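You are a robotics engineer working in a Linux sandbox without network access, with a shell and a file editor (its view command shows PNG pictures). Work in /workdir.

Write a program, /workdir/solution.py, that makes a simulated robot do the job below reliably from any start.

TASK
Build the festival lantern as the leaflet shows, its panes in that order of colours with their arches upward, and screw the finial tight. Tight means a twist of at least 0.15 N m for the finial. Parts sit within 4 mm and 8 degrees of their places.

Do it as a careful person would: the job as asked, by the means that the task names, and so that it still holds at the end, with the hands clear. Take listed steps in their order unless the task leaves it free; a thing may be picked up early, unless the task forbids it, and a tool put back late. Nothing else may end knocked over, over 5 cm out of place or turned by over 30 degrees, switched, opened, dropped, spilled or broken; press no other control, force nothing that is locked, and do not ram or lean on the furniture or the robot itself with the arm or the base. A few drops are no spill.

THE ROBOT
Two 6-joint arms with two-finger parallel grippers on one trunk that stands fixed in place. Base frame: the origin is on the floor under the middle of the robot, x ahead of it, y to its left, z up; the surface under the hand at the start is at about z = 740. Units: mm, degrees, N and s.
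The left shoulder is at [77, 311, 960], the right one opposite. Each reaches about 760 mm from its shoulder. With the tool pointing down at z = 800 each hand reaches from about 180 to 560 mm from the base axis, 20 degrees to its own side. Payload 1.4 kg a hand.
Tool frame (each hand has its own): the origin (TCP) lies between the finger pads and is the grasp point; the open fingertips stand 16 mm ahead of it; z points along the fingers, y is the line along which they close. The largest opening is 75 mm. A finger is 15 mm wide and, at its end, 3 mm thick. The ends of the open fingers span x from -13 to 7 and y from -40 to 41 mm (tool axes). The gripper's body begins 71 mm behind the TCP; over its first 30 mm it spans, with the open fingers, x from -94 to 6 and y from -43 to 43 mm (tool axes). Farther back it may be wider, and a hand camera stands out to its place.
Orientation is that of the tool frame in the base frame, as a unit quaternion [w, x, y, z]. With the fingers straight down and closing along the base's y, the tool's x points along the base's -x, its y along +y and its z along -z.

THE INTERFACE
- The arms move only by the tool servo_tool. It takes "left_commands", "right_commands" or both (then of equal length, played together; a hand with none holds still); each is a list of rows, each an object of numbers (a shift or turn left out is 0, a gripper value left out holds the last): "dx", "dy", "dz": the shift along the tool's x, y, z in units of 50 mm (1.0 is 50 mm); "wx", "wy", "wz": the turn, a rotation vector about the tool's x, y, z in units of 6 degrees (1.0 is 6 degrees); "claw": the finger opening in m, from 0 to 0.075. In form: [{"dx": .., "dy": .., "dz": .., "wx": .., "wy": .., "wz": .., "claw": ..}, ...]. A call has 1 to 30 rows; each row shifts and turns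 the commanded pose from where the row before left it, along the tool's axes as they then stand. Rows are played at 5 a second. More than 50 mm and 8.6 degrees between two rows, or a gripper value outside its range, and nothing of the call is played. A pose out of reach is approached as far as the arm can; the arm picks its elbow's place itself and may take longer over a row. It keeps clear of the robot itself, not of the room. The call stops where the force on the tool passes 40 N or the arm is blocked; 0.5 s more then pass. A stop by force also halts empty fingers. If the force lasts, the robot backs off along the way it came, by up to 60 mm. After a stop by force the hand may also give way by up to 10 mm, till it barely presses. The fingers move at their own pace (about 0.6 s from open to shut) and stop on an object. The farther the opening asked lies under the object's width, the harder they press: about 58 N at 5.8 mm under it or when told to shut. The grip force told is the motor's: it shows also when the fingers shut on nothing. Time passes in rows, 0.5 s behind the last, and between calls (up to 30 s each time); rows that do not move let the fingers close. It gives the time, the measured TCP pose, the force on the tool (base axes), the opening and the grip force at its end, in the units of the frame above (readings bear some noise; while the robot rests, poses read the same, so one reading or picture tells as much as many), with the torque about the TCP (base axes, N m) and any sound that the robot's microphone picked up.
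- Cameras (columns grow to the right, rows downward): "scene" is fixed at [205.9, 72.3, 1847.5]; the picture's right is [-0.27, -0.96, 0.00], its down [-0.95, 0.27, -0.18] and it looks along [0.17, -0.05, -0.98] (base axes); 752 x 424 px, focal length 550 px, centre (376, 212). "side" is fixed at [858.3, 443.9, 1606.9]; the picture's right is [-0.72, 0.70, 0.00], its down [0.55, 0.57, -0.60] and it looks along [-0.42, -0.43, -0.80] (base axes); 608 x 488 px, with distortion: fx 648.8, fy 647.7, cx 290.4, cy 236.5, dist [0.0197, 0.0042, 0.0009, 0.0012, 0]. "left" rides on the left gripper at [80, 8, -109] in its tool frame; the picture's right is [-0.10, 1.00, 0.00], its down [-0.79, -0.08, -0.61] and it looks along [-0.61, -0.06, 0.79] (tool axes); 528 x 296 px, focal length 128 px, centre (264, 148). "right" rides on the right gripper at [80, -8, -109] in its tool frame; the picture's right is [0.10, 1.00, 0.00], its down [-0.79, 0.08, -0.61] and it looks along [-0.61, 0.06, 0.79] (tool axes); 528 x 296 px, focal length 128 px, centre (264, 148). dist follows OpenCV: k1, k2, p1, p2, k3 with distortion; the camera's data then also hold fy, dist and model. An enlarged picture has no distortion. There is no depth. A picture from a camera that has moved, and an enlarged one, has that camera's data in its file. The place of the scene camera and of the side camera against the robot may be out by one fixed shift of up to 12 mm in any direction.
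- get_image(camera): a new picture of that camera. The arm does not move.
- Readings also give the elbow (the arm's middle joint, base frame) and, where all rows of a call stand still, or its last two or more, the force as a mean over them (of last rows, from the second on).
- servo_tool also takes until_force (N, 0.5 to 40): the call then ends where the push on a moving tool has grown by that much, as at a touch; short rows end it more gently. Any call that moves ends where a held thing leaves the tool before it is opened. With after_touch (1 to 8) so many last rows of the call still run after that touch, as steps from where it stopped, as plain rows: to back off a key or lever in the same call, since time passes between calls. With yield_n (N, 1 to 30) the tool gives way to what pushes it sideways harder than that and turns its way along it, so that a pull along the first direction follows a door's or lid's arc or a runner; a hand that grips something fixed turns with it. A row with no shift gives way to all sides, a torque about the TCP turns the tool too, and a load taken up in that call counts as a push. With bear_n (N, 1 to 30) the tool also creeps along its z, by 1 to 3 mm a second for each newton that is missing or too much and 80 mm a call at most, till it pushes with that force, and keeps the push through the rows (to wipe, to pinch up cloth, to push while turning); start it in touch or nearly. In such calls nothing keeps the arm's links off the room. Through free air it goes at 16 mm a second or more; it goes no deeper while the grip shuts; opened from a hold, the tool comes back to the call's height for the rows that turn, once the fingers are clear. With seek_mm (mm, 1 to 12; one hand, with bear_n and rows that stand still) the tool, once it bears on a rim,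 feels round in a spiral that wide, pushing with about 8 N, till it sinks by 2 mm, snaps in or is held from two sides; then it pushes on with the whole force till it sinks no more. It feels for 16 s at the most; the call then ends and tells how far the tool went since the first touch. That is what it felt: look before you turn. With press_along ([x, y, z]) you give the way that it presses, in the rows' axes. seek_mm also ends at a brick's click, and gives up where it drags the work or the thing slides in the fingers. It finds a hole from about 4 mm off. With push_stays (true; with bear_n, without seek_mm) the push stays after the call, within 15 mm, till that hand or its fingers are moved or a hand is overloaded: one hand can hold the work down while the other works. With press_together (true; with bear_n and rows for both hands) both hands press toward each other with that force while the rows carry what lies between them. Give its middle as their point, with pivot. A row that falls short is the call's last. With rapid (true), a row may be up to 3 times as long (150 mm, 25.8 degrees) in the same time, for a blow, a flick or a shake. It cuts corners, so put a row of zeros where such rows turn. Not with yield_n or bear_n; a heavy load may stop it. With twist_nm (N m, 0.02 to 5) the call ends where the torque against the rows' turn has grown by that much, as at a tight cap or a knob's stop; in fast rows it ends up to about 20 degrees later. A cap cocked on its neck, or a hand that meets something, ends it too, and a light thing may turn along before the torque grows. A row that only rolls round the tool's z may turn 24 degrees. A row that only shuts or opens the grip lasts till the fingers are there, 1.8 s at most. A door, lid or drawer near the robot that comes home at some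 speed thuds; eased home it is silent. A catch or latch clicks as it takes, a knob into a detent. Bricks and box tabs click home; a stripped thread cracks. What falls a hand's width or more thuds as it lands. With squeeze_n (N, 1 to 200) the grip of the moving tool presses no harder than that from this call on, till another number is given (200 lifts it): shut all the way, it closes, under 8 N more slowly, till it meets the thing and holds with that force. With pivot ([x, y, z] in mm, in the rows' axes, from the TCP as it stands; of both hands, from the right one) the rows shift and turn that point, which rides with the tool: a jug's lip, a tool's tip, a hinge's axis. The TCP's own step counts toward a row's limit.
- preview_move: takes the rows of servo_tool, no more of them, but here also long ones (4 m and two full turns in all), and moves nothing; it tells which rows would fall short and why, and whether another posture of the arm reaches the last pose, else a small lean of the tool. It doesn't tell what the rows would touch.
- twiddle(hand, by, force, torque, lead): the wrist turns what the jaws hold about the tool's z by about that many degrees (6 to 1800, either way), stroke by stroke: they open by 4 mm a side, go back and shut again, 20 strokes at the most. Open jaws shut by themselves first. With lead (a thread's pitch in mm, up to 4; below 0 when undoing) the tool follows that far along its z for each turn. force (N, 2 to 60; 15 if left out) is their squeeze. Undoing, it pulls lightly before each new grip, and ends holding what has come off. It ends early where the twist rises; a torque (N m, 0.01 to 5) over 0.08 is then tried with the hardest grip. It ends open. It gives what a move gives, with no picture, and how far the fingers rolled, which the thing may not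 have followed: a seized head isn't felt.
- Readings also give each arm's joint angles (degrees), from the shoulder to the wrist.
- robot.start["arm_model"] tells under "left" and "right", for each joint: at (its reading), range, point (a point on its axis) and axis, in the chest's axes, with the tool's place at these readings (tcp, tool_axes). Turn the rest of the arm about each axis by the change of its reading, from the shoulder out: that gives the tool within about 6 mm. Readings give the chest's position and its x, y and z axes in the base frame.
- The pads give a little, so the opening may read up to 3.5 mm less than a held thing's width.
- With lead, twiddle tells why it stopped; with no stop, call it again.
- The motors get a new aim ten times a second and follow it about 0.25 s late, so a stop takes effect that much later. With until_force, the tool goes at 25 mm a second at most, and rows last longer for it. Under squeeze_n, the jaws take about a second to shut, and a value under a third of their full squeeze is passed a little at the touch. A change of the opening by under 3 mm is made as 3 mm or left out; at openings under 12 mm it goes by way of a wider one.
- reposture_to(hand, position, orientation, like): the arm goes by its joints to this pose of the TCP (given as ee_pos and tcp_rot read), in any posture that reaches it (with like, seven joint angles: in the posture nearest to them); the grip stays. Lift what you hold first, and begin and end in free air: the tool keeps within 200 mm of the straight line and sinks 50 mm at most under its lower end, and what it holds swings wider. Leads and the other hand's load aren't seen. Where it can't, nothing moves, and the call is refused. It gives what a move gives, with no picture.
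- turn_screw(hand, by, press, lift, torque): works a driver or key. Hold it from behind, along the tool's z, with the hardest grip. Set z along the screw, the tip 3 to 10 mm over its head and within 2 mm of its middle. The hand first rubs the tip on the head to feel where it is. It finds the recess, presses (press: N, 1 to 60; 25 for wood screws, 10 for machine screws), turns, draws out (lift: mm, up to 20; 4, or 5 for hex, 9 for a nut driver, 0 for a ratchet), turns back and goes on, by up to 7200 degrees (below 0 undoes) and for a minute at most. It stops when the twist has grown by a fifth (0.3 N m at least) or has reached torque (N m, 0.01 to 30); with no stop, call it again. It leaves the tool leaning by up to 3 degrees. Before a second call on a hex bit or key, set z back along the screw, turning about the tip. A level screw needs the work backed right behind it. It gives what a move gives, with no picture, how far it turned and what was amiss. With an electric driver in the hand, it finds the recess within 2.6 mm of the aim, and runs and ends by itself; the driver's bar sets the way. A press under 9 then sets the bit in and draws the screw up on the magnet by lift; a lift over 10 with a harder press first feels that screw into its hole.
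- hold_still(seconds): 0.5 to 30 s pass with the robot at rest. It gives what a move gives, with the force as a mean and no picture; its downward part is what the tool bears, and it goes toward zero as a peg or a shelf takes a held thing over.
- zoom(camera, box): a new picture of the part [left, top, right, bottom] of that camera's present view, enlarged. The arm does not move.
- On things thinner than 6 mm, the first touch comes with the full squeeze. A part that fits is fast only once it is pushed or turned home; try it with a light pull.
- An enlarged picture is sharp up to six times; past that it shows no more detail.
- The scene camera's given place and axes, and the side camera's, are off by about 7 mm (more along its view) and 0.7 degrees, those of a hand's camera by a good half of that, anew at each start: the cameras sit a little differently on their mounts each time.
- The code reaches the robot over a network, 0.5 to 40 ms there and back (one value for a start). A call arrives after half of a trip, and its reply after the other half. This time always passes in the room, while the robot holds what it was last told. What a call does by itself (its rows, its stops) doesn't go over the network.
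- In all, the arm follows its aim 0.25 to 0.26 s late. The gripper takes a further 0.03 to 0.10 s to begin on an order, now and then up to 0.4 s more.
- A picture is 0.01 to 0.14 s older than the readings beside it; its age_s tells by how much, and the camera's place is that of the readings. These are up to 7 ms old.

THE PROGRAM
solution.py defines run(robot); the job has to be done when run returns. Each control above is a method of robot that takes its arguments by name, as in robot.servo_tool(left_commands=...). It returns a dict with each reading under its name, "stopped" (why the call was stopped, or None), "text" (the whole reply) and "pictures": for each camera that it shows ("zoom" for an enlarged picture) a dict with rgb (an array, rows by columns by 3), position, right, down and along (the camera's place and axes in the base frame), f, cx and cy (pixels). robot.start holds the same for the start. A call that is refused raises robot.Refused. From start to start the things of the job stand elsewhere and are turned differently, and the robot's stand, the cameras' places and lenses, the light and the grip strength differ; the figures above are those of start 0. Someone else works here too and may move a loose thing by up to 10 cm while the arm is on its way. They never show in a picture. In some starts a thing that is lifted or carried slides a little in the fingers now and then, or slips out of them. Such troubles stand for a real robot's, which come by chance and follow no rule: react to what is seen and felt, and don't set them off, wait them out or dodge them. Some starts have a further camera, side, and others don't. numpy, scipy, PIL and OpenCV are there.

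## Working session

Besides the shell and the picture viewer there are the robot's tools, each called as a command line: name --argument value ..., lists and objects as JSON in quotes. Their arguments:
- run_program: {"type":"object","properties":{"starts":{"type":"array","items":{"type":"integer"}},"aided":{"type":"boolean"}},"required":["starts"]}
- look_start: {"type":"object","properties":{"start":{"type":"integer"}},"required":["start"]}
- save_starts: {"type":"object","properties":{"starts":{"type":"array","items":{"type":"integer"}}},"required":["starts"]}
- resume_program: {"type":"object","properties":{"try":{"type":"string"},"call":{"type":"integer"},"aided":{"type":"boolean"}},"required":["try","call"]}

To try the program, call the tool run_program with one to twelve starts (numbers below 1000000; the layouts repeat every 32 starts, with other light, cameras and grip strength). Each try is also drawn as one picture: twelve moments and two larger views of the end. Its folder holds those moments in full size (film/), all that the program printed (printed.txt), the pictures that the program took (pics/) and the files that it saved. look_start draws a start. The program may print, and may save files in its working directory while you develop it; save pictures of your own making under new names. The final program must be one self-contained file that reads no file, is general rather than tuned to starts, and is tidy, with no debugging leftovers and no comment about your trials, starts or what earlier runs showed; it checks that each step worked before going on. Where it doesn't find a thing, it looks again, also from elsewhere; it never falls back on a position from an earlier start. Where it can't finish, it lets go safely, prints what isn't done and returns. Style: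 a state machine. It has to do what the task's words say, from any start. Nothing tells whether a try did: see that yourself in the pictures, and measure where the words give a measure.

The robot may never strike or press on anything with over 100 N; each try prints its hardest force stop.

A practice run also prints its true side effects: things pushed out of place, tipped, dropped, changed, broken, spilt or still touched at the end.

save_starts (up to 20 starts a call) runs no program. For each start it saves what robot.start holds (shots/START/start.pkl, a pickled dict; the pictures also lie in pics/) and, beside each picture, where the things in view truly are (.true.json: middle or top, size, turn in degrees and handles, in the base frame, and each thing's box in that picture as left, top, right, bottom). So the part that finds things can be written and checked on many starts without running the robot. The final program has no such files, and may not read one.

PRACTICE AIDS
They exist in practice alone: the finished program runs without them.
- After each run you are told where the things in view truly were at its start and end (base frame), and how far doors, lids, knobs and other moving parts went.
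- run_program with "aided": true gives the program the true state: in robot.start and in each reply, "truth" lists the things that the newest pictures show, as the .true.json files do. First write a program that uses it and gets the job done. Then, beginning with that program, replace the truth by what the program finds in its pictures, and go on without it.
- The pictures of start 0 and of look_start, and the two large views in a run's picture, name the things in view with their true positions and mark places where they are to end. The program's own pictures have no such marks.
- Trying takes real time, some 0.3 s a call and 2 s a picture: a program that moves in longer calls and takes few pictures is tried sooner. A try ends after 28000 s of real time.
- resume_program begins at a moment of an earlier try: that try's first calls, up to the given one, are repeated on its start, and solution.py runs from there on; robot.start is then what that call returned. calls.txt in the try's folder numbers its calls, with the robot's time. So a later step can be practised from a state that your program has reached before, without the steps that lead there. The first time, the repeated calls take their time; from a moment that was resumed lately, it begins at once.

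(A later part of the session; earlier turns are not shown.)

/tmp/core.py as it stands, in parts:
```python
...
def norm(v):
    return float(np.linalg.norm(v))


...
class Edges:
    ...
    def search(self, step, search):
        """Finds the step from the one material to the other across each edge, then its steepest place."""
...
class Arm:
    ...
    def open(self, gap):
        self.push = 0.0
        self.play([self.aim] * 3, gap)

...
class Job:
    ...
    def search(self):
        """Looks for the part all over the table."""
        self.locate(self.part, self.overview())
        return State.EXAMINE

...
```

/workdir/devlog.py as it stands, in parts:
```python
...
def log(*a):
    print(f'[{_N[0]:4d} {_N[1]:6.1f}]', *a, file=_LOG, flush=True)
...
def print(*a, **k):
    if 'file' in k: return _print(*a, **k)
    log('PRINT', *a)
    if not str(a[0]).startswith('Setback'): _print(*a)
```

```bash
cd /workdir && cat src/i_room.py src/f_linkage.py src/e_kit.py devlog.py build.sh ed.py
```

```text
# ---------------------------------------------------------------------------- what is in the way

class Bulk:
    """The room that a hand takes up at one opening, with what it holds, in the tool's frame."""

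    def __init__(self, hulls):
        self.skin = np.concatenate([hull.skin(7.0) for hull in hulls])
        self.low, self.high = self.skin.min(0), self.skin.max(0)
        self.hulls = hulls

    @staticmethod
    @functools.cache
    def of_hand(gap):
        camera = box((70, -25, -140), (108, 25, -102))
        stalk = Hull(np.r_[camera, box((-20, -20, -150), (-10, 20, -105))], 'finger')
        heel = Hull(box((-98, -27 - gap / 2, -70), (-66, 27 + gap / 2, -50)), 'finger')
        return Bulk(hand_solids(gap) + [stalk, heel])

    @staticmethod
    def of_load(part):
        low, high = part.skin.min(0), part.skin.max(0)
        if part.name in PANE_COLOURS:
            corners = box(low, high)
        else:
            corners = [polar(1.035 * high[1], angle, z) for angle in range(0, 360, 30) for z in (low[2], high[2])]
        return Bulk([Hull(carry(part.T, corners), 'other')])

    def distance(self, points, limit):
        points = points[((points > self.low - limit) & (points < self.high + limit)).all(1)]
        return min([limit] + [distance_to(hull, points) for hull in self.hulls])


def distance_to(hull, points):
    return (hull.planes[:, :3] @ points.T + hull.planes[:, 3:]).max(0).min(initial=np.inf)


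class Room:
    """The things round the robot, as far as they are known."""

    FAR = 25.0

    def __init__(self, board, leaflet):
        self.fixtures, self.parts = fixtures(), []
        self.mishaps = []   # poses of a hand in which something has gone wrong
        _, mat, self.base, stands = self.fixtures
        self.fittings, self.stands = (np.concatenate([solid.skin(3.0) for solid in solids])
                                      for solids in (self.base.solids[1:], stands.solids))
        table = box((-400, -1000, -60), (600, 1000, TABLE_Z))
        self.leaflet = Body('leaflet', [Hull(np.r_[LEAFLET, LEAFLET * [0, 1, 0] + [150, 0, 0]], 'other')], leaflet)
        leaflet = carry(leaflet, (self.leaflet.solids[0].corners - [75, 0, 0]) * [1.12, 1.02, 1.1] + [75, 0, 0])
        chest = carry(inverse(board), box((-100, -450, 600), (163, 450, 853)))
        self.floors = [Hull(table, 'table'), mat.solids[0]]
        shoulders = [carry(inverse(board), [polar(67, angle, z) + [60, y, 0] for angle in range(0, 360, 30) for z in (600, 1000)])
                     for y in (-300, 300)]
        self.walls = [Hull(corners, 'other') for corners in [leaflet, chest] + shoulders]

    def scene(self, *without):
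        return self.fixtures + [self.leaflet] + [part for part in self.parts if part not in without]

    def obstacles(self, *without):
        parts = [part for part in self.parts if part not in without and (part.parent is None or part.rides_on(self.base))]
        return np.concatenate([self.stands, carry(self.base.T, self.fittings)] + [carry(part.world, part.berth) for part in parts])

    def clearance(self, arm, joints, bulks, obstacles):
        """How far a hand, its load and its wrist are from the ground, and from all other things."""
        T, links = arm.bones(joints)
        skin = carry(T, np.concatenate([bulk.skin for bulk in bulks]))
        obstacles = obstacles[np.abs(obstacles - T[:3, 3]).max(1) < 330]
        local = carry(inverse(T), obstacles)
        high = obstacles[obstacles[:, 2] > links[:, 2].min() - 70][::3]
        around = [bulk.distance(local, self.FAR) for bulk in bulks]
        around += [min(distance_to(wall, skin) - 4, distance_to(wall, links) - 42) for wall in self.walls]
        around.append(np.linalg.norm(high[:, None] - links, axis=2).min(initial=np.inf) - 42)
        below = [distance_to(floor, skin) for floor in self.floors]
        below.append(distance_to(self.base.solids[0], carry(inverse(self.base.T), skin)))
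        return min(self.FAR, *below), min(around)

# ---------------------------------------------------------------------------- an arm's joints

class Linkage:
    """The six moving joints of an arm, in the robot's base frame: turn, shoulder, elbow, and three at the wrist."""

    MOVING = [0, 1, 3, 4, 5, 6]

    def __init__(self, model, chest):
        self.rest = np.array(model['at'])[self.MOVING]
        self.limits = np.array(model['range'])[self.MOVING]
        self.points = carry(chest, np.array(model['point'])[self.MOVING])
        self.axes = unit(np.array(model['axis'])[self.MOVING] @ chest[:3, :3].T)
        self.tool = chest @ pose(model['tcp'], squared(np.array(model['tool_axes']).T))
        foot, shoulder, elbow, wrist, hinge, roll = self.points
        self.sense = np.sign(self.axes[0, 2])
        self.root = np.array([foot[0], foot[1], shoulder[2]])
        self.offset = norm(shoulder - self.root)
        self.upper, self.fore = norm(elbow - shoulder), norm(wrist - elbow)
        self.kink = angle_between(wrist - elbow, UP) - self.rest[1] - self.rest[2]
        crossing = hinge + self.axes[4] * ((roll - hinge) @ self.axes[4])
        self.neck, self.crossing = norm(crossing - wrist), carry(inverse(self.tool), crossing)

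    def chain(self, joints):
        """The tool's pose, and a point and the direction of each joint's axis."""
        T, points, axes = np.eye(4), [], []
        for point, axis, angle in zip(self.points, self.axes, joints - self.rest):
            points.append(carry(T, point))
            axes.append(T[:3, :3] @ axis)
            rotation = turn(axis * angle)
            T = T @ pose(point - rotation @ point, rotation)
        return T @ self.tool, np.array(points), np.array(axes)

    def solve(self, T, clip=False):
        """The joint angles for a tool pose, or for a stack of them; out of reach they are NaN, or clipped."""
        x, z = T[..., :3, 0], T[..., :3, 2]
        wrist = T[..., :3, 3] + T[..., :3, :3] @ self.crossing - self.root
        azimuth = np.arctan2(wrist[..., 1], wrist[..., 0])
        cosine, sine = np.cos(azimuth), np.sin(azimuth)
        pitch = (np.arctan2(z[..., 0] * cosine + z[..., 1] * sine, z[..., 2]) + math.pi / 4) % (2 * math.pi) - math.pi / 4
        lean = np.arcsin(np.clip(z[..., 1] * cosine - z[..., 0] * sine, -1, 1))
        plain = np.stack([np.cos(pitch) * cosine, np.cos(pitch) * sine, -np.sin(pitch)], -1)
        roll = np.arctan2((x * np.cross(z, plain)).sum(-1), (x * plain).sum(-1))
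        out = np.hypot(wrist[..., 0], wrist[..., 1]) - self.offset - self.neck * np.sin(pitch)
        up = wrist[..., 2] - self.neck * np.cos(pitch)
        stretch = (out ** 2 + up ** 2 - self.upper ** 2 - self.fore ** 2) / (2 * self.upper * self.fore)
        bend = np.where(clip | (np.abs(stretch) <= 1), np.arccos(np.clip(stretch, -1, 1)), np.nan)
        shoulder = np.arctan2(out, up) - np.arctan2(self.fore * np.sin(bend), self.upper + self.fore * np.cos(bend))
        elbow = bend - math.radians(self.kink)
        return np.degrees(np.stack([self.sense * azimuth, shoulder, elbow, pitch - shoulder - elbow,
                                    math.pi / 2 - self.sense * lean, self.sense * roll], -1))

    def margin(self, joints):
        """How far the joints are from their limits, and the elbow from straight."""
        room = np.minimum(joints - self.limits[:, 0], self.limits[:, 1] - joints).min(-1)
        return np.nan_to_num(np.minimum(room, (joints[..., 2] + self.kink - 14) / 3), nan=-99)

# ---------------------------------------------------------------------------- the kit and the hands

TABLE_Z, TABLE_LOW, TABLE_HIGH = -9.0, (-230.0, -750.0), (420.0, 480.0)
LEAFLET = np.array([(0, -211, 0), (0, 211, 0), (130, 211, 268), (130, -211, 268)], float)   # about the middle of its foot
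MAT_LOW, MAT_HIGH = np.array([-200.0, -410.0]), np.array([120.0, 410.0])
FLOOR_Z, RIM_Z = 16.0, 28.0     # the top of the lantern's base, and of its sockets and rails
SOCKET_RADIUS = 66.0
SLOT_RADIUS = SOCKET_RADIUS * math.cos(math.pi / 6)
PILLAR_STANDS = [pose((x, y, 0)) for x in (-100, -25, 50) for y in (145, 200)]
PANE_STANDS = [pose((x, y, 0)) for x in (-100, -25, 50) for y in (272, 352)]
PANE_COLOURS = ('green', 'blue', 'pink')    # as on the leaflet: from the back round to the left, twice


def rail(T, profile, material, faces=()):
    """A bar along y beside a pane's foot, with this profile of (x, z)."""
    return Hull(carry(T, [(x, y, z) for x, z in profile for y in (-22.6, 22.6)]), material, faces)


def fixtures():
    """The table, the board, the lantern's base and the stands."""
    tops = [(UP, 'wood')] + [(polar(1, angle, 0.85), 'wood') for angle in range(0, 360, 60)]
    base = [Hull(hexagon(76.2, 0) + hexagon(76.2, 14.1) + hexagon(74.6, FLOOR_Z), 'wood side', tops),
            Lathe([(26.4, FLOOR_Z, 'brass side'), (26.4, 20.4, 'brass'), (23.8, 20.4, 'brass side'), (23.8, FLOOR_Z, '')])]
    for angle in range(0, 360, 60):
        base.append(Lathe([(8.5, FLOOR_Z, 'brass side'), (8.5, RIM_Z, 'brass'), (5.8, RIM_Z, 'brass'),
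                           (4.8, RIM_Z - 1, 'brass side'), (4.8, FLOOR_Z, '')], polar(SOCKET_RADIUS, angle + 30)))
        for side in (0, 180):
            T = spun(angle + side, polar(SLOT_RADIUS, angle))
            profile = [(2.25, FLOOR_Z), (5.65, FLOOR_Z), (5.65, RIM_Z), (3.65, RIM_Z), (2.25, RIM_Z - 1.4)]
            base.append(rail(T, profile, 'brass side', [(UP, 'brass'), (T[:3, :3] @ [-1, 0, 1], 'brass')]))
    stands = [Lathe([(9.45, 0, 'stand'), (9.45, 11.8, 'stand'), (5, 11.8, 'stand'), (5, 0, '')], T[:3, 3])
              for T in PILLAR_STANDS]
    stands += [rail(T @ spun(side), [(2.4, 0), (5.3, 0), (5.3, 11), (2.4, 11)], 'stand')
               for T in PANE_STANDS for side in (0, 180)]
    return [Body('table', [Hull(box((*TABLE_LOW, -40), (*TABLE_HIGH, TABLE_Z)), 'table')]),
            Body('board', [Hull(box((*MAT_LOW, TABLE_Z), (*MAT_HIGH, 0)), 'board', [(UP, 'mat')])]),
            Body('base', base), Body('stands', stands)]


def pane_solids(colour):
    arch = [(18, 15.5), (18, 60), (15, 69), (0, 79.5)]
    window = [(x, side * y, z) for x in (-2.05, 2.05) for side in (-1, 1) for y, z in arch]
    return [Hull(box((-2, -23.5, 0), (2, 23.5, 86)), colour, [((1, 0, 0), 'frame'), ((-1, 0, 0), 'frame')]),
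            Hull(window, colour)]


SOLIDS = {
    'holder': [Lathe([(0, 0, 'gilt'), (22.5, 0, 'outer gilt'), (23, 0.5, 'outer gilt'), (23, 15.2, 'gilt'), (22.4, 15.8, 'gilt'),
                      (20.4, 15.8, 'gilt'), (19.5, 14.9, 'inner gilt'), (19.5, 8.3, 'gilt'), (0, 8.3, '')])],
    'candle': [Lathe([(0, 0, 'wax'), (19, 0, 'wax'), (19, 29.8, 'wax'), (18.1, 30.7, 'wax'), (1.5, 30.7, 'flame'),
                      (4.5, 38.5, 'flame'), (3.6, 45, 'flame'), (0, 52, '')])],
    'pillar': [Lathe([(0, 0, 'gilt'), (3.4, 0, 'gilt'), (4.5, 2.5, 'gilt'), (4.5, 12, 'wood side'), (7.2, 12, 'wood side'),
                      (7.2, 14.5, 'frame'), (7.2, 19, 'wood side'), (7.2, 83, 'frame'), (7.2, 87.5, 'wood side'),
                      (7.2, 90, 'wood side'), (3.9, 90, 'gilt'), (3.9, 100, 'gilt'), (0.8, 106, 'gilt'), (0, 106, '')])],
    'ring': [Hull(hexagon(71, 0) + hexagon(71, 12), 'wood side', [(UP, 'wood'), (-UP, 'wood')],
                  [(0, 0, 45.8)] + [(*polar(SOCKET_RADIUS, 30 + 60 * k)[:2], 4.5) for k in range(6)])],
    'dome': [Lathe([(0, 0, 'gilt'), (44, 0, 'gilt'), (44, 7.2, 'gilt'), (52, 7.2, 'gilt'), (52, 10, 'gilt'), (47.6, 10, 'red')]
                   + [(47.6 * math.cos(a), 16 + 36.8 * math.sin(a), 'red') for a in np.linspace(0.02, 1.25, 8)]
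                   + [(11.2, 51.9, 'gilt'), (11.2, 54.6, 'gilt'), (8.8, 54.6, 'gilt'), (8.8, 68, 'gilt'),
                      (2.9, 68, 'gilt'), (2.9, 88, 'gilt'), (1.5, 90, 'gilt'), (0, 90, '')])],
    'bead': [Lathe([(3.5, 1.2, 'bead'), (4.8, 0, 'bead'), (9.1, 0, 'bead'), (12.6, 3, 'bead'), (12.6, 11.3, 'bead'),
                    (9.1, 14.3, 'bead'), (4.8, 14.3, 'bead'), (3.5, 13.1, 'finger'), (3.5, 1.2, '')])],
    'finial': [Lathe([(0, 12, 'bore'), (3.3, 12, 'bore'), (3.3, 0, 'gilt'), (10, 0, 'gilt'), (12.75, 2.2, 'gilt'),
                      (12.75, 14, 'gilt'), (6, 20.3, 'gilt'), (0.9, 34, 'gilt'), (0, 34, '')])],
    **{colour: pane_solids(colour) for colour in PANE_COLOURS},
}

PADS = pose((0.8, 0, 12))   # where the fingers take things, in the tool's frame
FINGER = ((16, -5, 6.7, 2.7), (-11.8, -26.1, 7.4, 7.1), (-44.5, -62, 7, 21.2), (-60, -94, 7, 27))  # z, x, x, thickness


@functools.cache
def hand_solids(gap):
    """The fingers at this opening, the gripper's body and the wrist, in the tool's frame."""
    solids = [Hull(box((-94, -45, -101), (7, 45, -60)), 'finger'), Hull(box((-80, -36, -200), (-10, 36, -101)), 'finger')]
    for side in (1, -1):
        rings = [[(x, side * (gap / 2 + y), z) for x in (low, high) for y in (0, thick)] for z, low, high, thick in FINGER]
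        solids += [Hull(a + b, 'finger') for a, b in zip(rings, rings[1:])]
    return solids


CAMERA_SOLIDS = [Hull(box((-12, -12, -27), (12, 12, -3)), 'finger'),     # its case and its stalk, in its own frame
                 Hull(np.r_[box((-6, -10, -21), (6, -10, -9)), box((-6, -85, 20), (6, -85, 32))], 'finger')]


# ---- development logging
import time as _time, pickle as _pickle, traceback as _tb, os as _os
import builtins as _bi; _print = _bi.print
np.set_printoptions(precision=2, suppress=True, linewidth=220)
_T0 = _time.time(); _LOG = open('log.txt', 'w'); _N = [0, 0.0, 0]; _TRUTH = [None]; _JOB = [None]; _OBS = []; _GF = [{}]; _BUDGET = [2000]
def log(*a):
    print(f'[{_N[0]:4d} {_N[1]:6.1f}]', *a, file=_LOG, flush=True)
class _Robot:
    def __init__(s, r): s.r = r; s.start = r.start; s.Refused = r.Refused
    def __getattr__(s, n):
        def f(**k):
            r = getattr(s.r, n)(**k); _N[0] += 1; _N[1] = r.get('time_s', _N[1])
            if r.get('truth'): _TRUTH[0] = r['truth']
            _GF[0] = {x: r.get(x + '_gripper_force') for x in ('left', 'right')}
            if r.get('stopped'): log('   STOPPED', r['stopped'])
            t = r.get('text', '')
            for l in t.split('\n'):
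                if any(w in l.lower() for w in ('sound', 'click', 'thud', 'crack', 'heard', 'micro')): log('   TEXT', l[:200])
            if n == 'servo_tool' and set(k) - {'left_commands', 'right_commands', 'squeeze_n'} or n in ('twiddle',): log('   REPLY', [l[:200] for l in t.split('\n') if not l.startswith(('left_', 'right_', 'chest', 'time_s'))])
            return r
        return f
def _overlay(view, scene, match):
    im = view.rgb[:, :, ::-1].copy()
    for e in match.edges:
        if e.view is view:
            for p, w, m in zip(view.project(carry(e.body.world, e.local)), e.weight, e.misses()):
                q = np.round(p).astype(int)
                if 0 <= q[0] < im.shape[1] and 0 <= q[1] < im.shape[0]: im[q[1], q[0]] = (0, 255, 0) if w > .3 and abs(m) < 1.5 else (0, 0, 255)
    return im
def _pdesc(p):
    T = p.world; s = f'{p.name} {T[:3, 3]} ax{np.degrees(T[:2, 2])}'
    if p.parent: s += f' inhand {to_step(p.T @ _JOB[0].take.grip.T)}' if False else ''
    t = _TRUTH[0]
    if t and _JOB[0].O is not None:
        t = t['things'] if isinstance(t, dict) else t
        c = carry(T, (p.skin.min(0) + p.skin.max(0)) / 2); k = 'pane' if p.name in PANE_COLOURS else p.name
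        t = [x for x in t if k in x['name'].split()[-1]]
        if t:
            x = min(t, key=lambda x: norm(x['centre'] - _JOB[0].O - c)); s += f' | est-true {c - (x["centre"] - _JOB[0].O)} tilt {x["tilt"]}'
    return s
_observe = Job.observe
def _obs(self, arm, focus, radius, parts=None, *a, **k):
    T0 = arm.tool.T.copy(); P0 = {p: p.T.copy() for p in parts or {}}; t = _time.process_time()
    views, m = _observe(self, arm, focus, radius, parts, *a, **k); _N[2] += 1
    log(f' obs{_N[2]} {arm.side[0]} tcp {arm.tool.T[:3, 3]} d {to_step(inverse(T0) @ arm.tool.T)} sup {m.support()[0]:.0f}/{m.support()[1]:.2f} {_time.process_time() - t:.1f}s')
    for p in P0: log(f'      {_pdesc(p)} moved {to_step(inverse(P0[p]) @ p.T)} sup {m.support(p)[0]:.0f}/{m.support(p)[1]:.2f}')
    cv2.imwrite(f'o{_N[2]:03d}.jpg', np.hstack([_overlay(v, None, m) for v in views]), [1, 90, cv2.IMWRITE_JPEG_SAMPLING_FACTOR, cv2.IMWRITE_JPEG_SAMPLING_FACTOR_444])
    _OBS.append(dict(n=_N[2], call=_N[0], side=arm.side, tool=arm.tool.T, read=arm.read, gap=arm.gap, mount=arm.eye.body.T, bal=views[0].balance, free=[self.room.parts.index(p) for p in P0 if p in self.room.parts],
                     parts=[(p.name, p.world, p.steady, p.parent is not None) for p in self.room.parts], cams=[(v.f, v.centre) for v in views], camT=[v.camera.world for v in views], bals=[v.balance for v in views], base=self.room.base.T, leaf=self.room.leaflet.T, truth=_TRUTH[0]))
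    return views, m
Job.observe = _obs
_play = Arm.play
def _pl(self, readings, claw=None, **o):
    r = _play(self, readings, claw, **o); e = self.foot[:3, :3] @ (self.read[:3, 3] - readings[-1][:3, 3])
    log(f'   play {self.side[0]} n{len(readings)} claw {claw} {o or ""} tcp {self.tool.T[:3, 3]} err {e} {apart(self.read, readings[-1])[1]:.2f} F {self.force} M {self.torque} gap {self.gap} g{_GF[0].get(self.side)}')
    return r
Arm.play = _pl
def _sdesc(s):
    if s is None: return 'None'
    T = s.tool; q = s.arm.joints_for(T); return f'{s.arm.side[0]} at {s.seat[:3, 3].round()} tilt{angle_between(T[:3, 2], -UP):.0f} w{s.grip.width} c{s.cost:.1f} q{q.round()}'
_wr = Job.watch_roof
def _wroof(self):
    r = _wr(self); t = _TRUTH[0]; a = self.arm; s = ''
    if t:
        t = t['things'] if isinstance(t, dict) else t; d = {x['name'].split()[-1]: x for x in t}
        s = ' '.join(f"{k[0]} {(np.array(d[k]['centre']) - self.O)[:2]} y{d[k]['yaw']:.0f}" for k in ('dome', 'ring') if k in d)
    fz, mz = a.force[2], a.twist_about(self.part.world[:3, 3])
    log(f'ROOF a{self.angle:.0f} h{self.part.T[2, 3]:.1f} sway {self.sway()[:2].round(1)} tw {self.twist():.1f} push {a.push:.0f} Fz {fz:.1f} Mz {mz:.2f} raw {a.torque[2]:.2f} trim {self.trim[:2].round(1)} hand{to_step(inverse(spun(self.angle, self.part.world[:3, 3]) @ self.hold) @ a.tool.T).round(0)}', s)
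    return r
Job.watch_roof = _wroof
def _outline(view, part, scene):
    im = view.rgb[:, :, ::-1].copy(); loc, d = view.outline(part, 4); P = carry(part.world, loc); px = view.project(P); i = np.flatnonzero(view.inside(px))
    if len(i):
        al = unit(view.project(P[i] + .01 * d[i] @ part.world[:3, :3].T) - px[i]); n = al[:, ::-1] * [1, -1]
        dep = view.cast([part], np.r_[px[i] - .004 * n, px[i] + .004 * n])[0]
        for p in px[i][np.abs(dep.reshape(2, -1).min(0) - np.linalg.norm(P[i] - view.camera.world[:3, 3], axis=1)) < 1.2]: im[int(p[1] + .5), int(p[0] + .5)] = (0, 255, 0)
    return im
def _finder(name):
    f = globals()[name]
    def g(views, part, others, *a, **k):
        t = _time.process_time(); T0 = part.world; r = f(views, part, others, *a, **k)
        log('  FIND', name, r, _pdesc(part), f'z{part.world[2, 2]:.2f} perched {part.perched} moved {norm(carry(part.world - T0, part.middle)):.1f}', f'{_time.process_time() - t:.0f}s')
        _OBS.append(dict(n=-1, find=name, call=_N[0], side='', ok=r, T0=T0, T=part.world, name=part.name, camT=[v.camera.world for v in views], cams=[(v.f, v.centre) for v in views], bals=[v.balance for v in views], truth=_TRUTH[0],
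                         base=_JOB[0].room.base.T, leaf=_JOB[0].room.leaflet.T, parts=[(p.name, p.world) for p in _JOB[0].room.parts if p is not part]))
        vs = sorted(views, key=lambda v: np.abs(v.project(part.centre) / v.size - .5).max())[:2]
        if vs and len({v.rgb.shape for v in vs}) == 1: cv2.imwrite(f'f{_N[0]:04d}_{name[5:]}_{part.name}.jpg', np.hstack([_outline(v, part, others) for v in vs]), [1, 90, cv2.IMWRITE_JPEG_SAMPLING_FACTOR, cv2.IMWRITE_JPEG_SAMPLING_FACTOR_444])
        return r
    globals()[name] = g
for _n in ('find_part', 'find_near', 'find_in_hand'): _finder(_n)
_ts = Job.take_stock
def _tsl(self, view):
    n = len(self.doubtful); _ts(self, view)
    if len(self.doubtful) > n: log('  DOUBTFUL', [_pdesc(p) for p in self.doubtful[n:]])
Job.take_stock = _tsl
import io as _io, zlib as _zlib, base64 as _b64
View.__getstate__ = lambda s: {k: v for k, v in s.__dict__.items() if k not in ('rgb', 'smooth')}
def _vcopy(s):
    v = object.__new__(View); v.__dict__.update(s.__dict__); return v
View.__copy__ = _vcopy
Part.__getstate__ = lambda s: {k: v for k, v in s.__dict__.items() if k not in ('skin', 'solids')}
def _pset(s, d): Part.__init__(s, d['name']); s.__dict__.update(d)
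Part.__setstate__ = _pset
class _P(_pickle.Pickler):
    def persistent_id(s, o):
        if isinstance(o, _Robot): return 'ROBOT'
        if isinstance(o, type) and globals().get(o.__name__) is o: return o.__name__
def _save(job, f, name):
    b = _io.BytesIO(); _P(b).dump((job, name, _N[:])); open(f, 'wb').write(_zlib.compress(b.getvalue()))
def _load(data, robot):
    u = type('U', (_pickle.Unpickler,), dict(persistent_load=lambda s, p: robot if p == 'ROBOT' else globals()[p]))(_io.BytesIO(_zlib.decompress(data)))
    return u.load()
def _wrap(name):
    f = getattr(Job, name)
    def g(self, *a):
        log('STATE', name, self.step.name if self.step else '', f'sb{self.setbacks}', f'rt{_time.time() - _T0:.0f}')
        if name in ('choose', 'thread', 'reach', 'tighten', 'recover', 'fit', 'fetch', 'examine', 'nudge', 'search') and self.steps: _save(self, f'ck{_N[0]:04d}_{name}.pkl', name)
        try: r = f(self, *a)
        except Setback as e: log('SETBACK', name, e); raise
        except Exception as e: log('SETBACK CRASH', _tb.format_exc()); raise Setback('crash')
        if _N[0] > _BUDGET[0] and name not in ('give_up', 'finish'): log('BUDGET'); return State.END
        if name == 'survey': log(self.arms[0].board[:3, 3], [(p.name, p.T[:3, 3].round().tolist()) for p in self.room.parts[6:]])
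        if name == 'plan' and r in (State.FETCH, State.CARRY): log('   take', _sdesc(self.take), '| put', _sdesc(self.put))
        return r
    setattr(Job, name, g)
for _n in [s.name.lower() for s in State]:
    if hasattr(Job, _n): _wrap(_n)
def run(robot):
    if '_CK' in globals() and robot.start.get('time_s', 0) > 1:
        job, name, n = _load(_b64.b64decode(_CK), _Robot(robot)); _JOB[0] = job; _N[:] = n; first = State[name.upper()]
        for a in job.arms:
            st = a.stopped; a.note(robot.start) if a.side + '_ee_pos' in robot.start else None
            if apart(a.aim, a.read)[0] > 12: a.aim = a.read; job.witness = None; log('DIVERGED', a.side)
    else:
        job = _JOB[0] = Job(_Robot(robot)); job.O = None; t = robot.start.get('truth'); first = State.SURVEY
        if t:
            t = t['things'] if isinstance(t, dict) else t
            p = np.array([x['centre'] for x in t if 'pillar' in x['name']]); job.O = np.array([p[:, 0].min() + 100, p[:, 1].max() - 200, 749])
    try: experiment(job) if 'experiment' in globals() else job.run(first)
    except Exception: log(_tb.format_exc()); print(_tb.format_exc()[-300:])
    log('END cpu', _time.process_time()); _pickle.dump(_OBS, open('obs.pkl', 'wb'))
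def print(*a, **k):
    if 'file' in k: return _print(*a, **k)
    log('PRINT', *a)
    if not str(a[0]).startswith('Setback'): _print(*a)
#!/bin/bash
# build.sh [extra files | checkpoint.pkl]: dev build ; build.sh final : final build
cd /workdir
if [ "$1" = final ]; then cat $(ls src/*.py | LC_ALL=C sort) > solution.py; else
cat $(ls src/*.py | LC_ALL=C sort) devlog.py > solution.py
for f in "$@"; do case $f in *.pkl) echo "_CK = '$(base64 -w0 $f)'" >> solution.py;; *) cat $f >> solution.py;; esac; done
fi
python3 -m py_compile solution.py && wc -l solution.py
def sub(f,a,b,n=1):
    f='/workdir/'+f if '/' in f or f=='devlog.py' else '/workdir/src/'+f
    s=open(f).read(); assert a in s,(f,a); open(f,'w').write(s.replace(a,b,n))
def cut(f,a,b,new):
    f='/workdir/'+f if '/' in f or f=='devlog.py' else '/workdir/src/'+f
    s=open(f).read(); i=s.index(a); j=s.index(b,i) if b else len(s); open(f,'w').write(s[:i]+new+s[j:])
```

```bash
cd /workdir && cp solution.py solution_045_dev.py && cat > solution.py <<'E'
import time
def run(robot):
    t = time.time()
    for k in range(12):
        robot.hold_still(seconds=2)
    print(round(t), round(time.time()))
E
cat src/d_vision.py | head -80; cat t_surv.py
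```

```text
# ---------------------------------------------------------------------------- matching models to pictures

def cast(bodies, eye, rays):
    """Distance, material and body number of what the models show along these rays."""
    depth, material, owner = np.full(len(rays), np.inf), np.zeros(len(rays), int), np.full(len(rays), -1)
    for number, body in enumerate(bodies):
        T = body.world
        local_eye, local_rays = (eye - T[:3, 3]) @ T[:3, :3], rays @ T[:3, :3]
        for solid in body.solids:
            to_middle = solid.middle - local_eye
            beyond = to_middle @ to_middle - solid.reach ** 2
            i = np.flatnonzero(local_rays @ to_middle > (math.sqrt(beyond) if beyond > 0 else -np.inf))
            if len(i):
                t, face = solid.hit(local_eye, local_rays[i])
                nearer = t < depth[i]
                i = i[nearer]
                depth[i], material[i], owner[i] = t[nearer], face[nearer], number
    return depth, material, owner


class View:
    """A picture, and the body that stands for its camera (x right, y down, z along the view)."""

    def __init__(self, picture, camera, balance):
        self.rgb, self.camera, self.balance = picture['rgb'], camera, balance
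        self.f, self.centre = float(picture['f']), np.array([picture['cx'], picture['cy']], float) - 0.5
        self.size = np.array(self.rgb.shape[1::-1])
        self.smooth = cv2.GaussianBlur(self.rgb.astype(np.float32), (0, 0), 0.6)

    def project(self, points):
        local = carry(inverse(self.camera.world), points)
        return self.centre + self.f * local[..., :2] / np.maximum(local[..., 2:], 1e-3)

    def rays(self, pixels):
        flat = (np.asarray(pixels, float) - self.centre) / self.f
        return unit(np.concatenate([flat, np.ones_like(flat[..., :1])], -1)) @ self.camera.world[:3, :3].T

    def on_level(self, pixels, z):
        """The points at height z that show at these pixels."""
        eye, rays = self.camera.world[:3, 3], self.rays(pixels)
        return eye + rays * ((z - eye[2]) / np.minimum(rays[..., 2:], -1e-6))

    def inside(self, pixels, border=0.0):
        return ((pixels >= border) & (pixels <= self.size - 1 - border)).all(-1)

    def sample(self, pixels):
        pixels = pixels.astype(np.float32)
        return cv2.remap(self.smooth, pixels[..., 0], pixels[..., 1], cv2.INTER_LINEAR, borderMode=cv2.BORDER_REPLICATE)

    def colour(self, pixels):
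        return colour_of(self.sample(pixels)) - self.balance

    def cast(self, bodies, pixels):
        return cast(bodies, self.camera.world[:3, 3], self.rays(pixels))

    def kept(self):
        """This view, with a camera that stays where the picture was taken."""
        view = copy.copy(self)
        view.camera = Body('camera', T=self.camera.world)
        return view

    def outline(self, body, spacing):
        """Points along all edges of a body, about spacing pixels apart, and their directions, in its own frame."""
        eye = carry(inverse(body.world), self.camera.world[:3, 3])
        lines = np.concatenate([solid.lines(eye) for solid in body.solids])
        a, along = lines[:, 0] - eye, unit(lines[:, 1] - lines[:, 0])
        start = (a * along).sum(1)
        far = np.linalg.norm(a - start[:, None] * along, axis=1) + 1e-6
        first = np.arctan2(start, far)
        sweep = np.arctan2(start + np.linalg.norm(lines[:, 1] - lines[:, 0], axis=1), far) - first
        i, share = spread(np.round(sweep * self.f / spacing).astype(int))
        points = [lines[i, 0] + along[i] * (far[i] * np.tan(first[i] + share * sweep[i]) - start[i])[:, None]]
        directions = [along[i]]
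        circles = np.concatenate([solid.circles for solid in body.solids])
        size = circles[:, 3] * self.f / np.linalg.norm(circles[:, :3] - eye, axis=1)
        i, share = spread(np.minimum(np.round(2 * math.pi * size / spacing), 200).astype(int))
        cosine, sine = np.cos(2 * math.pi * share), np.sin(2 * math.pi * share)
        points.append(circles[i, :3] + circles[i, 3:] * np.c_[cosine, sine, 0 * sine])
        directions.append(np.c_[-sine, cosine, 0 * sine])
# survey finds of a run, replayed: colours of mat / table / bead
from rf import *
np.set_printoptions(precision=3,suppress=True,linewidth=200)
for run in sorted(glob.glob('runs/04[35]_start*'),key=lambda r:int(r.split('start')[1])):
    run=run[5:]; O=obs(run); k=next(k for k,o in enumerate(O) if o['n']==-1 and o['name']=='bead')
    o,vs,p,others=setup(run,k); v=vs[2]; res=[x['ok'] for x in O[:6]]
    tab=np.median(v.colour(v.project(np.mgrid[-100:100:10,-520:-470:10,-9:-8].reshape(3,-1).T)[None])[0],0)
    mat=np.median(v.colour(v.project(np.mgrid[-180:100:10,-400:-100:10,0:1].reshape(3,-1).T)[None])[0],0)
    p.T=o['T'] if o['ok'] else pose((-55,-447,-9))
    px,_=window(v,p.centre,p.radius,20); px=px.reshape(-1,2); d=v.cast([p],px)[0]; c=np.median(v.colour(px[np.isfinite(d)][None])[0],0)
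    print(run[9:],''.join('.X'[not r] for r in res),'bal',v.balance,'mat',mat,'table',tab,'bead',c,likelihood(c,MATERIAL['bead']).round(1),likelihood(c,MATERIAL['table']).round(1))
```

run_program --starts '[96]' --aided true

```text
start 96: the program ran to its end; ended at 30 s after 12 calls; force stops 0; side effects: none; picture: runs/046_start96/film.png
truly, at the start (base frame, mm): lantern pillar middle [365.0, 115.0, 802.0], turned -90.0 degrees; lantern pane middle [365.0, 242.0, 792.0], turned -90.0 degrees; lantern pillar middle [440.0, 115.0, 802.0], turned -90.0 degrees; lantern pane middle [440.0, 322.0, 792.0], turned -90.0 degrees; lantern pillar middle [515.0, 115.0, 802.0], turned -90.0 degrees; lantern pane middle [440.0, 242.0, 792.0], turned -90.0 degrees; lantern pillar middle [365.0, 170.0, 802.0], turned -90.0 degrees; lantern pane middle [515.0, 322.0, 792.0], turned -90.0 degrees; lantern pillar middle [440.0, 170.0, 802.0], turned -90.0 degrees; lantern pane middle [515.0, 242.0, 792.0], turned -90.0 degrees; lantern pillar middle [515.0, 170.0, 802.0], turned -90.0 degrees; lantern pane middle [365.0, 322.0, 792.0], turned -90.0 degrees; candle holder middle [579.0, 41.0, 757.0], turned 87.0 degrees; battery candle middle [244.0, -191.0, 766.0], turned -164.0 degrees; roof ring middle [480.0, -230.0, 755.0], turned -90.0 degrees; lantern dome middle [413.0, -434.0, 794.0], turned 62.0 degrees
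truly, at the end (base frame, mm): lantern pillar middle [365.0, 115.0, 802.0], turned -90.0 degrees; lantern pane middle [365.0, 242.0, 792.0], turned -90.0 degrees; lantern pillar middle [440.0, 115.0, 802.0], turned -90.0 degrees; lantern pane middle [440.0, 322.0, 792.0], turned -90.0 degrees; lantern pillar middle [515.0, 115.0, 802.0], turned -90.0 degrees; lantern pane middle [440.0, 242.0, 792.0], turned -90.0 degrees; lantern pillar middle [365.0, 170.0, 802.0], turned -90.0 degrees; lantern pane middle [515.0, 322.0, 792.0], turned -90.0 degrees; lantern pillar middle [440.0, 170.0, 802.0], turned -90.0 degrees; lantern pane middle [515.0, 242.0, 792.0], turned -90.0 degrees; lantern pillar middle [515.0, 170.0, 802.0], turned -90.0 degrees; lantern pane middle [365.0, 322.0, 792.0], turned -90.0 degrees; candle holder middle [579.0, 41.0, 757.0], turned 87.0 degrees; battery candle middle [244.0, -191.0, 766.0], turned -164.0 degrees; roof ring middle [480.0, -230.0, 755.0], turned -90.0 degrees; lantern dome middle [413.0, -434.0, 794.0], turned 62.0 degrees
1798924832 1798924844
```

run_program --starts '[97]' --aided true

```text
start 97: the program ran to its end; ended at 30 s after 12 calls; force stops 0; side effects: none; picture: runs/047_start97/film.png
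truly, at the start (base frame, mm): lantern pillar middle [365.0, 165.0, 802.0], turned -90.0 degrees; lantern pane middle [365.0, 292.0, 792.0], turned -90.0 degrees; lantern pillar middle [440.0, 165.0, 802.0], turned -90.0 degrees; lantern pane middle [440.0, 372.0, 792.0], turned -90.0 degrees; lantern pillar middle [515.0, 165.0, 802.0], turned -90.0 degrees; lantern pane middle [440.0, 292.0, 792.0], turned -90.0 degrees; lantern pillar middle [365.0, 220.0, 802.0], turned -90.0 degrees; lantern pane middle [515.0, 372.0, 792.0], turned -90.0 degrees; lantern pillar middle [440.0, 220.0, 802.0], turned -90.0 degrees; lantern pane middle [515.0, 292.0, 792.0], turned -90.0 degrees; lantern pillar middle [515.0, 220.0, 802.0], turned -90.0 degrees; lantern pane middle [365.0, 372.0, 792.0], turned -90.0 degrees; candle holder middle [267.0, -12.0, 757.0], turned 90.0 degrees; battery candle middle [245.0, -304.0, 770.0], turned -90.0 degrees; roof ring middle [519.0, -204.0, 755.0], turned 5.0 degrees; lantern dome middle [474.0, -363.0, 794.0], turned -86.0 degrees
truly, at the end (base frame, mm): lantern pillar middle [365.0, 165.0, 802.0], turned -90.0 degrees; lantern pane middle [365.0, 292.0, 792.0], turned -90.0 degrees; lantern pillar middle [440.0, 165.0, 802.0], turned -90.0 degrees; lantern pane middle [440.0, 372.0, 792.0], turned -90.0 degrees; lantern pillar middle [515.0, 165.0, 802.0], turned -90.0 degrees; lantern pane middle [440.0, 292.0, 792.0], turned -90.0 degrees; lantern pillar middle [365.0, 220.0, 802.0], turned -90.0 degrees; lantern pane middle [515.0, 372.0, 792.0], turned -90.0 degrees; lantern pillar middle [440.0, 220.0, 802.0], turned -90.0 degrees; lantern pane middle [515.0, 292.0, 792.0], turned -90.0 degrees; lantern pillar middle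 [515.0, 220.0, 802.0], turned -90.0 degrees; lantern pane middle [365.0, 372.0, 792.0], turned -90.0 degrees; candle holder middle [267.0, -12.0, 757.0], turned 90.0 degrees; battery candle middle [245.0, -304.0, 770.0], turned -90.0 degrees; roof ring middle [519.0, -204.0, 755.0], turned 5.0 degrees; lantern dome middle [474.0, -363.0, 794.0], turned -86.0 degrees
1798924864 1798924878
```

```bash
cd /workdir && cp solution_045_dev.py solution.py && export OMP_NUM_THREADS=1 OPENBLAS_NUM_THREADS=1 && python3 - <<'E'
import re,glob,numpy as np
for s in (97,102,103,105,106,99,101,107,96):
    E={'l':[],'r':[]}
    for l in open(f'runs/045_start{s}/log.txt'):
        m=re.search(r'play (\w) n(\d+) claw (\S+)  tcp \[(.*?)\] err \[(.*?)\] (\S+) F \[(.*?)\]',l)
        if m and int(m[2])>4:
            e=np.array(m[5].split(),float); E[m[1]].append([np.linalg.norm(e),e[2],float(m[6])])
    for k in E:
        a=np.array(E[k]); 
        if len(a): print(s,k,len(a),'pos',np.percentile(a[:,0],[50,90,97,100]).round(1),'z',np.median(a[:,1]).round(1),'rot',np.percentile(a[:,2],[50,90,97,100]).round(1))
E
grep -n "no free way" runs/045_start*/log.txt | cut -c1-120 | awk -F: '{c[$1]++; if(c[$1]<3) print}' ; ls runs/045_start100/ck* | tail -12;  ls runs/045_start101/ck* | tail -12; cat ck.py; cat rf.py | head -40
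```

```text
97 l 132 pos [ 1.8  3.1  9.3 23.3] z 0.4 rot [0.3 0.6 1.8 6.1]
97 r 134 pos [ 2.2 14.7 61.8 76. ] z 1.4 rot [ 0.4  3.6 15.4 17.3]
102 l 201 pos [ 2.2 13.1 52.7 64.5] z 0.6 rot [ 0.5  3.7 13.9 15.1]
102 r 59 pos [ 1.9  3.5 10.  12.2] z -0.4 rot [0.4 0.6 2.4 3. ]
103 l 97 pos [ 1.6  2.6 14.2 15.2] z 0.3 rot [0.3 0.5 2.4 2.7]
103 r 220 pos [ 2.2 13.3 73.  80.9] z 0.2 rot [ 0.4  3.4 16.8 18.2]
105 l 88 pos [ 1.7  2.9  7.1 10.9] z -0.7 rot [0.3 0.5 1.6 2.1]
105 r 175 pos [ 2.4 11.8 36.8 61.2] z 0.4 rot [ 0.3  3.1 10.6 15.6]
106 l 90 pos [ 1.6  2.7 11.7 12.9] z 0.7 rot [0.3 0.5 1.9 2.2]
106 r 157 pos [ 2.2 13.1 52.6 70.6] z 0.3 rot [ 0.4  3.3 14.2 16.8]
99 l 103 pos [  1.7   2.9  15.1 615.7] z 0.0 rot [  0.3   0.5   2.9 152.8]
99 r 79 pos [ 1.7  3.3 28.  38.4] z 0.1 rot [ 0.4  0.6 18.  39.7]
101 l 95 pos [ 2.2  4.2 10.7 11.8] z -0.7 rot [0.4 0.6 1.8 1.9]
101 r 34 pos [ 1.9 13.5 15.1 15.7] z -0.6 rot [0.3 0.5 0.6 2.9]
107 l 142 pos [11.3 17.3 18.5 22.5] z -5.1 rot [0.6 4.  4.2 4.5]
107 r 73 pos [1.9 2.9 3.3 3.8] z -0.2 rot [0.3 0.4 0.5 0.6]
96 l 86 pos [ 2.2  3.2 12.2 17.8] z 0.5 rot [0.3 0.5 2.2 3.3]
96 r 120 pos [10.8 15.  16.1 17. ] z -3.3 rot [0.5 2.1 3.7 4.1]
runs/045_start100/log.txt:1442:[1409 1532.5] SETBACK carry no free way for the right arm
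runs/045_start100/log.txt:1443:[1409 1532.5] PRINT Setback: no free way for the right arm
runs/045_start101/log.txt:1135:[1298 1056.7] SETBACK carry no free way for the left arm
runs/045_start101/log.txt:1136:[1298 1056.7] PRINT Setback: no free way for the left arm
runs/045_start100/ck1324_choose.pkl
runs/045_start100/ck1324_fetch.pkl
runs/045_start100/ck1345_fit.pkl
runs/045_start100/ck1373_choose.pkl
runs/045_start100/ck1373_examine.pkl
runs/045_start100/ck1380_choose.pkl
runs/045_start100/ck1380_fetch.pkl
runs/045_start100/ck1404_fit.pkl
runs/045_start100/ck1407_recover.pkl
runs/045_start100/ck1409_recover.pkl
runs/045_start100/ck1411_recover.pkl
runs/045_start100/ck1413_recover.pkl
runs/045_start101/ck0567_fit.pkl
runs/045_start101/ck0779_recover.pkl
runs/045_start101/ck0786_fit.pkl
runs/045_start101/ck1014_recover.pkl
runs/045_start101/ck1020_fit.pkl
runs/045_start101/ck1041_choose.pkl
runs/045_start101/ck1041_fetch.pkl
runs/045_start101/ck1063_fit.pkl
runs/045_start101/ck1295_recover.pkl
runs/045_start101/ck1298_recover.pkl
runs/045_start101/ck1299_recover.pkl
runs/045_start101/ck1300_recover.pkl
from rf import *
import io,zlib
def _pset(s, d): Part.__init__(s, d['name']); s.__dict__.update(d)
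Part.__setstate__=_pset
def loadck(f):
    u=type('U',(pickle.Unpickler,),dict(persistent_load=lambda s,p:None if p=='ROBOT' else globals()[p],find_class=lambda s,m,n: globals()[n] if n in globals() and m in('solution','__main__') else pickle.Unpickler.find_class(s,m,n)))(io.BytesIO(zlib.decompress(open(f,'rb').read())))
    return u.load()[0]
def anyck(run): return loadck(sorted(glob.glob(f'/workdir/runs/{run}/ck*'))[1])
from dev import *
# replay of FIND entries
@functools.cache
def obs(run): return pickle.load(open(f'/workdir/runs/{run}/obs.pkl','rb'))
def entry(run,call,kind=None):
    O=obs(run); return next(k for k,o in enumerate(O) if o['n']==-1 and o['call']==call and (kind is None or o['find']==kind))
def setup(run,k):
    O=obs(run); o=O[k]; F=fixtures(); F[2].T=o['base']
    leaf=Body('leaflet', [Hull(np.r_[LEAFLET, LEAFLET * [0, 1, 0] + [150, 0, 0]], 'other')], o['leaf'])
    others=F+[leaf]+[Part(n,T.copy()) for n,T in o['parts']]; p=Part(o['name'],o['T0'].copy()); pm=picmap(run); n=len(o['cams'])
    if o['find']=='find_near':
        prev=[q for q in O[:k] if q['n']>0][-n:]; fs=[pm[q['call']-len(q['cams'])+2] for q in prev]
    else: fs=[pm[c] for c in sorted(c for c in pm if c<=o['call'])[-n:]]
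    vs=[View(loadpic(f),Body('c',T=T.copy()),b) for f,T,b in zip(fs,o['camT'],o['bals'])]
    return o,vs,p,others
def desc(p): return f'c{p.centre.round(1)} ax{p.T[:3,2].round(2)}'
if __name__=='__main__':
    run=sys.argv[1]; o,vs,p,others=setup(run,entry(run,int(sys.argv[2]),'find_near')); ims=[]
    print('run gave',o['ok'],carry(o['T'],p.middle),o['T'][:3,2])
    c=likely_poses(vs,p,others,p.centre,22,[p.T]); C=[v.camera.T.copy() for v in vs]
    for s,T in [(0,p.T)]+c:
        p.T=T; a=desc(p); sc,p.T,per=settle(vs,p,others,vs[1:]); m=Match(vs,others+[p],{p:[.01]*6},[4],[p],3.0)
        print(f'{s:.0f}',a,'->',desc(p),f'{sc:.0f}',per,'ev',np.round(evidence(vs,p,others,110)),'sup',np.round(m.support(p,2),2),f'h{p.height_over_ground(p.T):.1f}')
        ims+= [overlay(v,others+[p],1,only=[p]) for v in vs]
    sheet(ims,len(vs)*(2 if len(vs)==1 else 1),'v/a.png')
```

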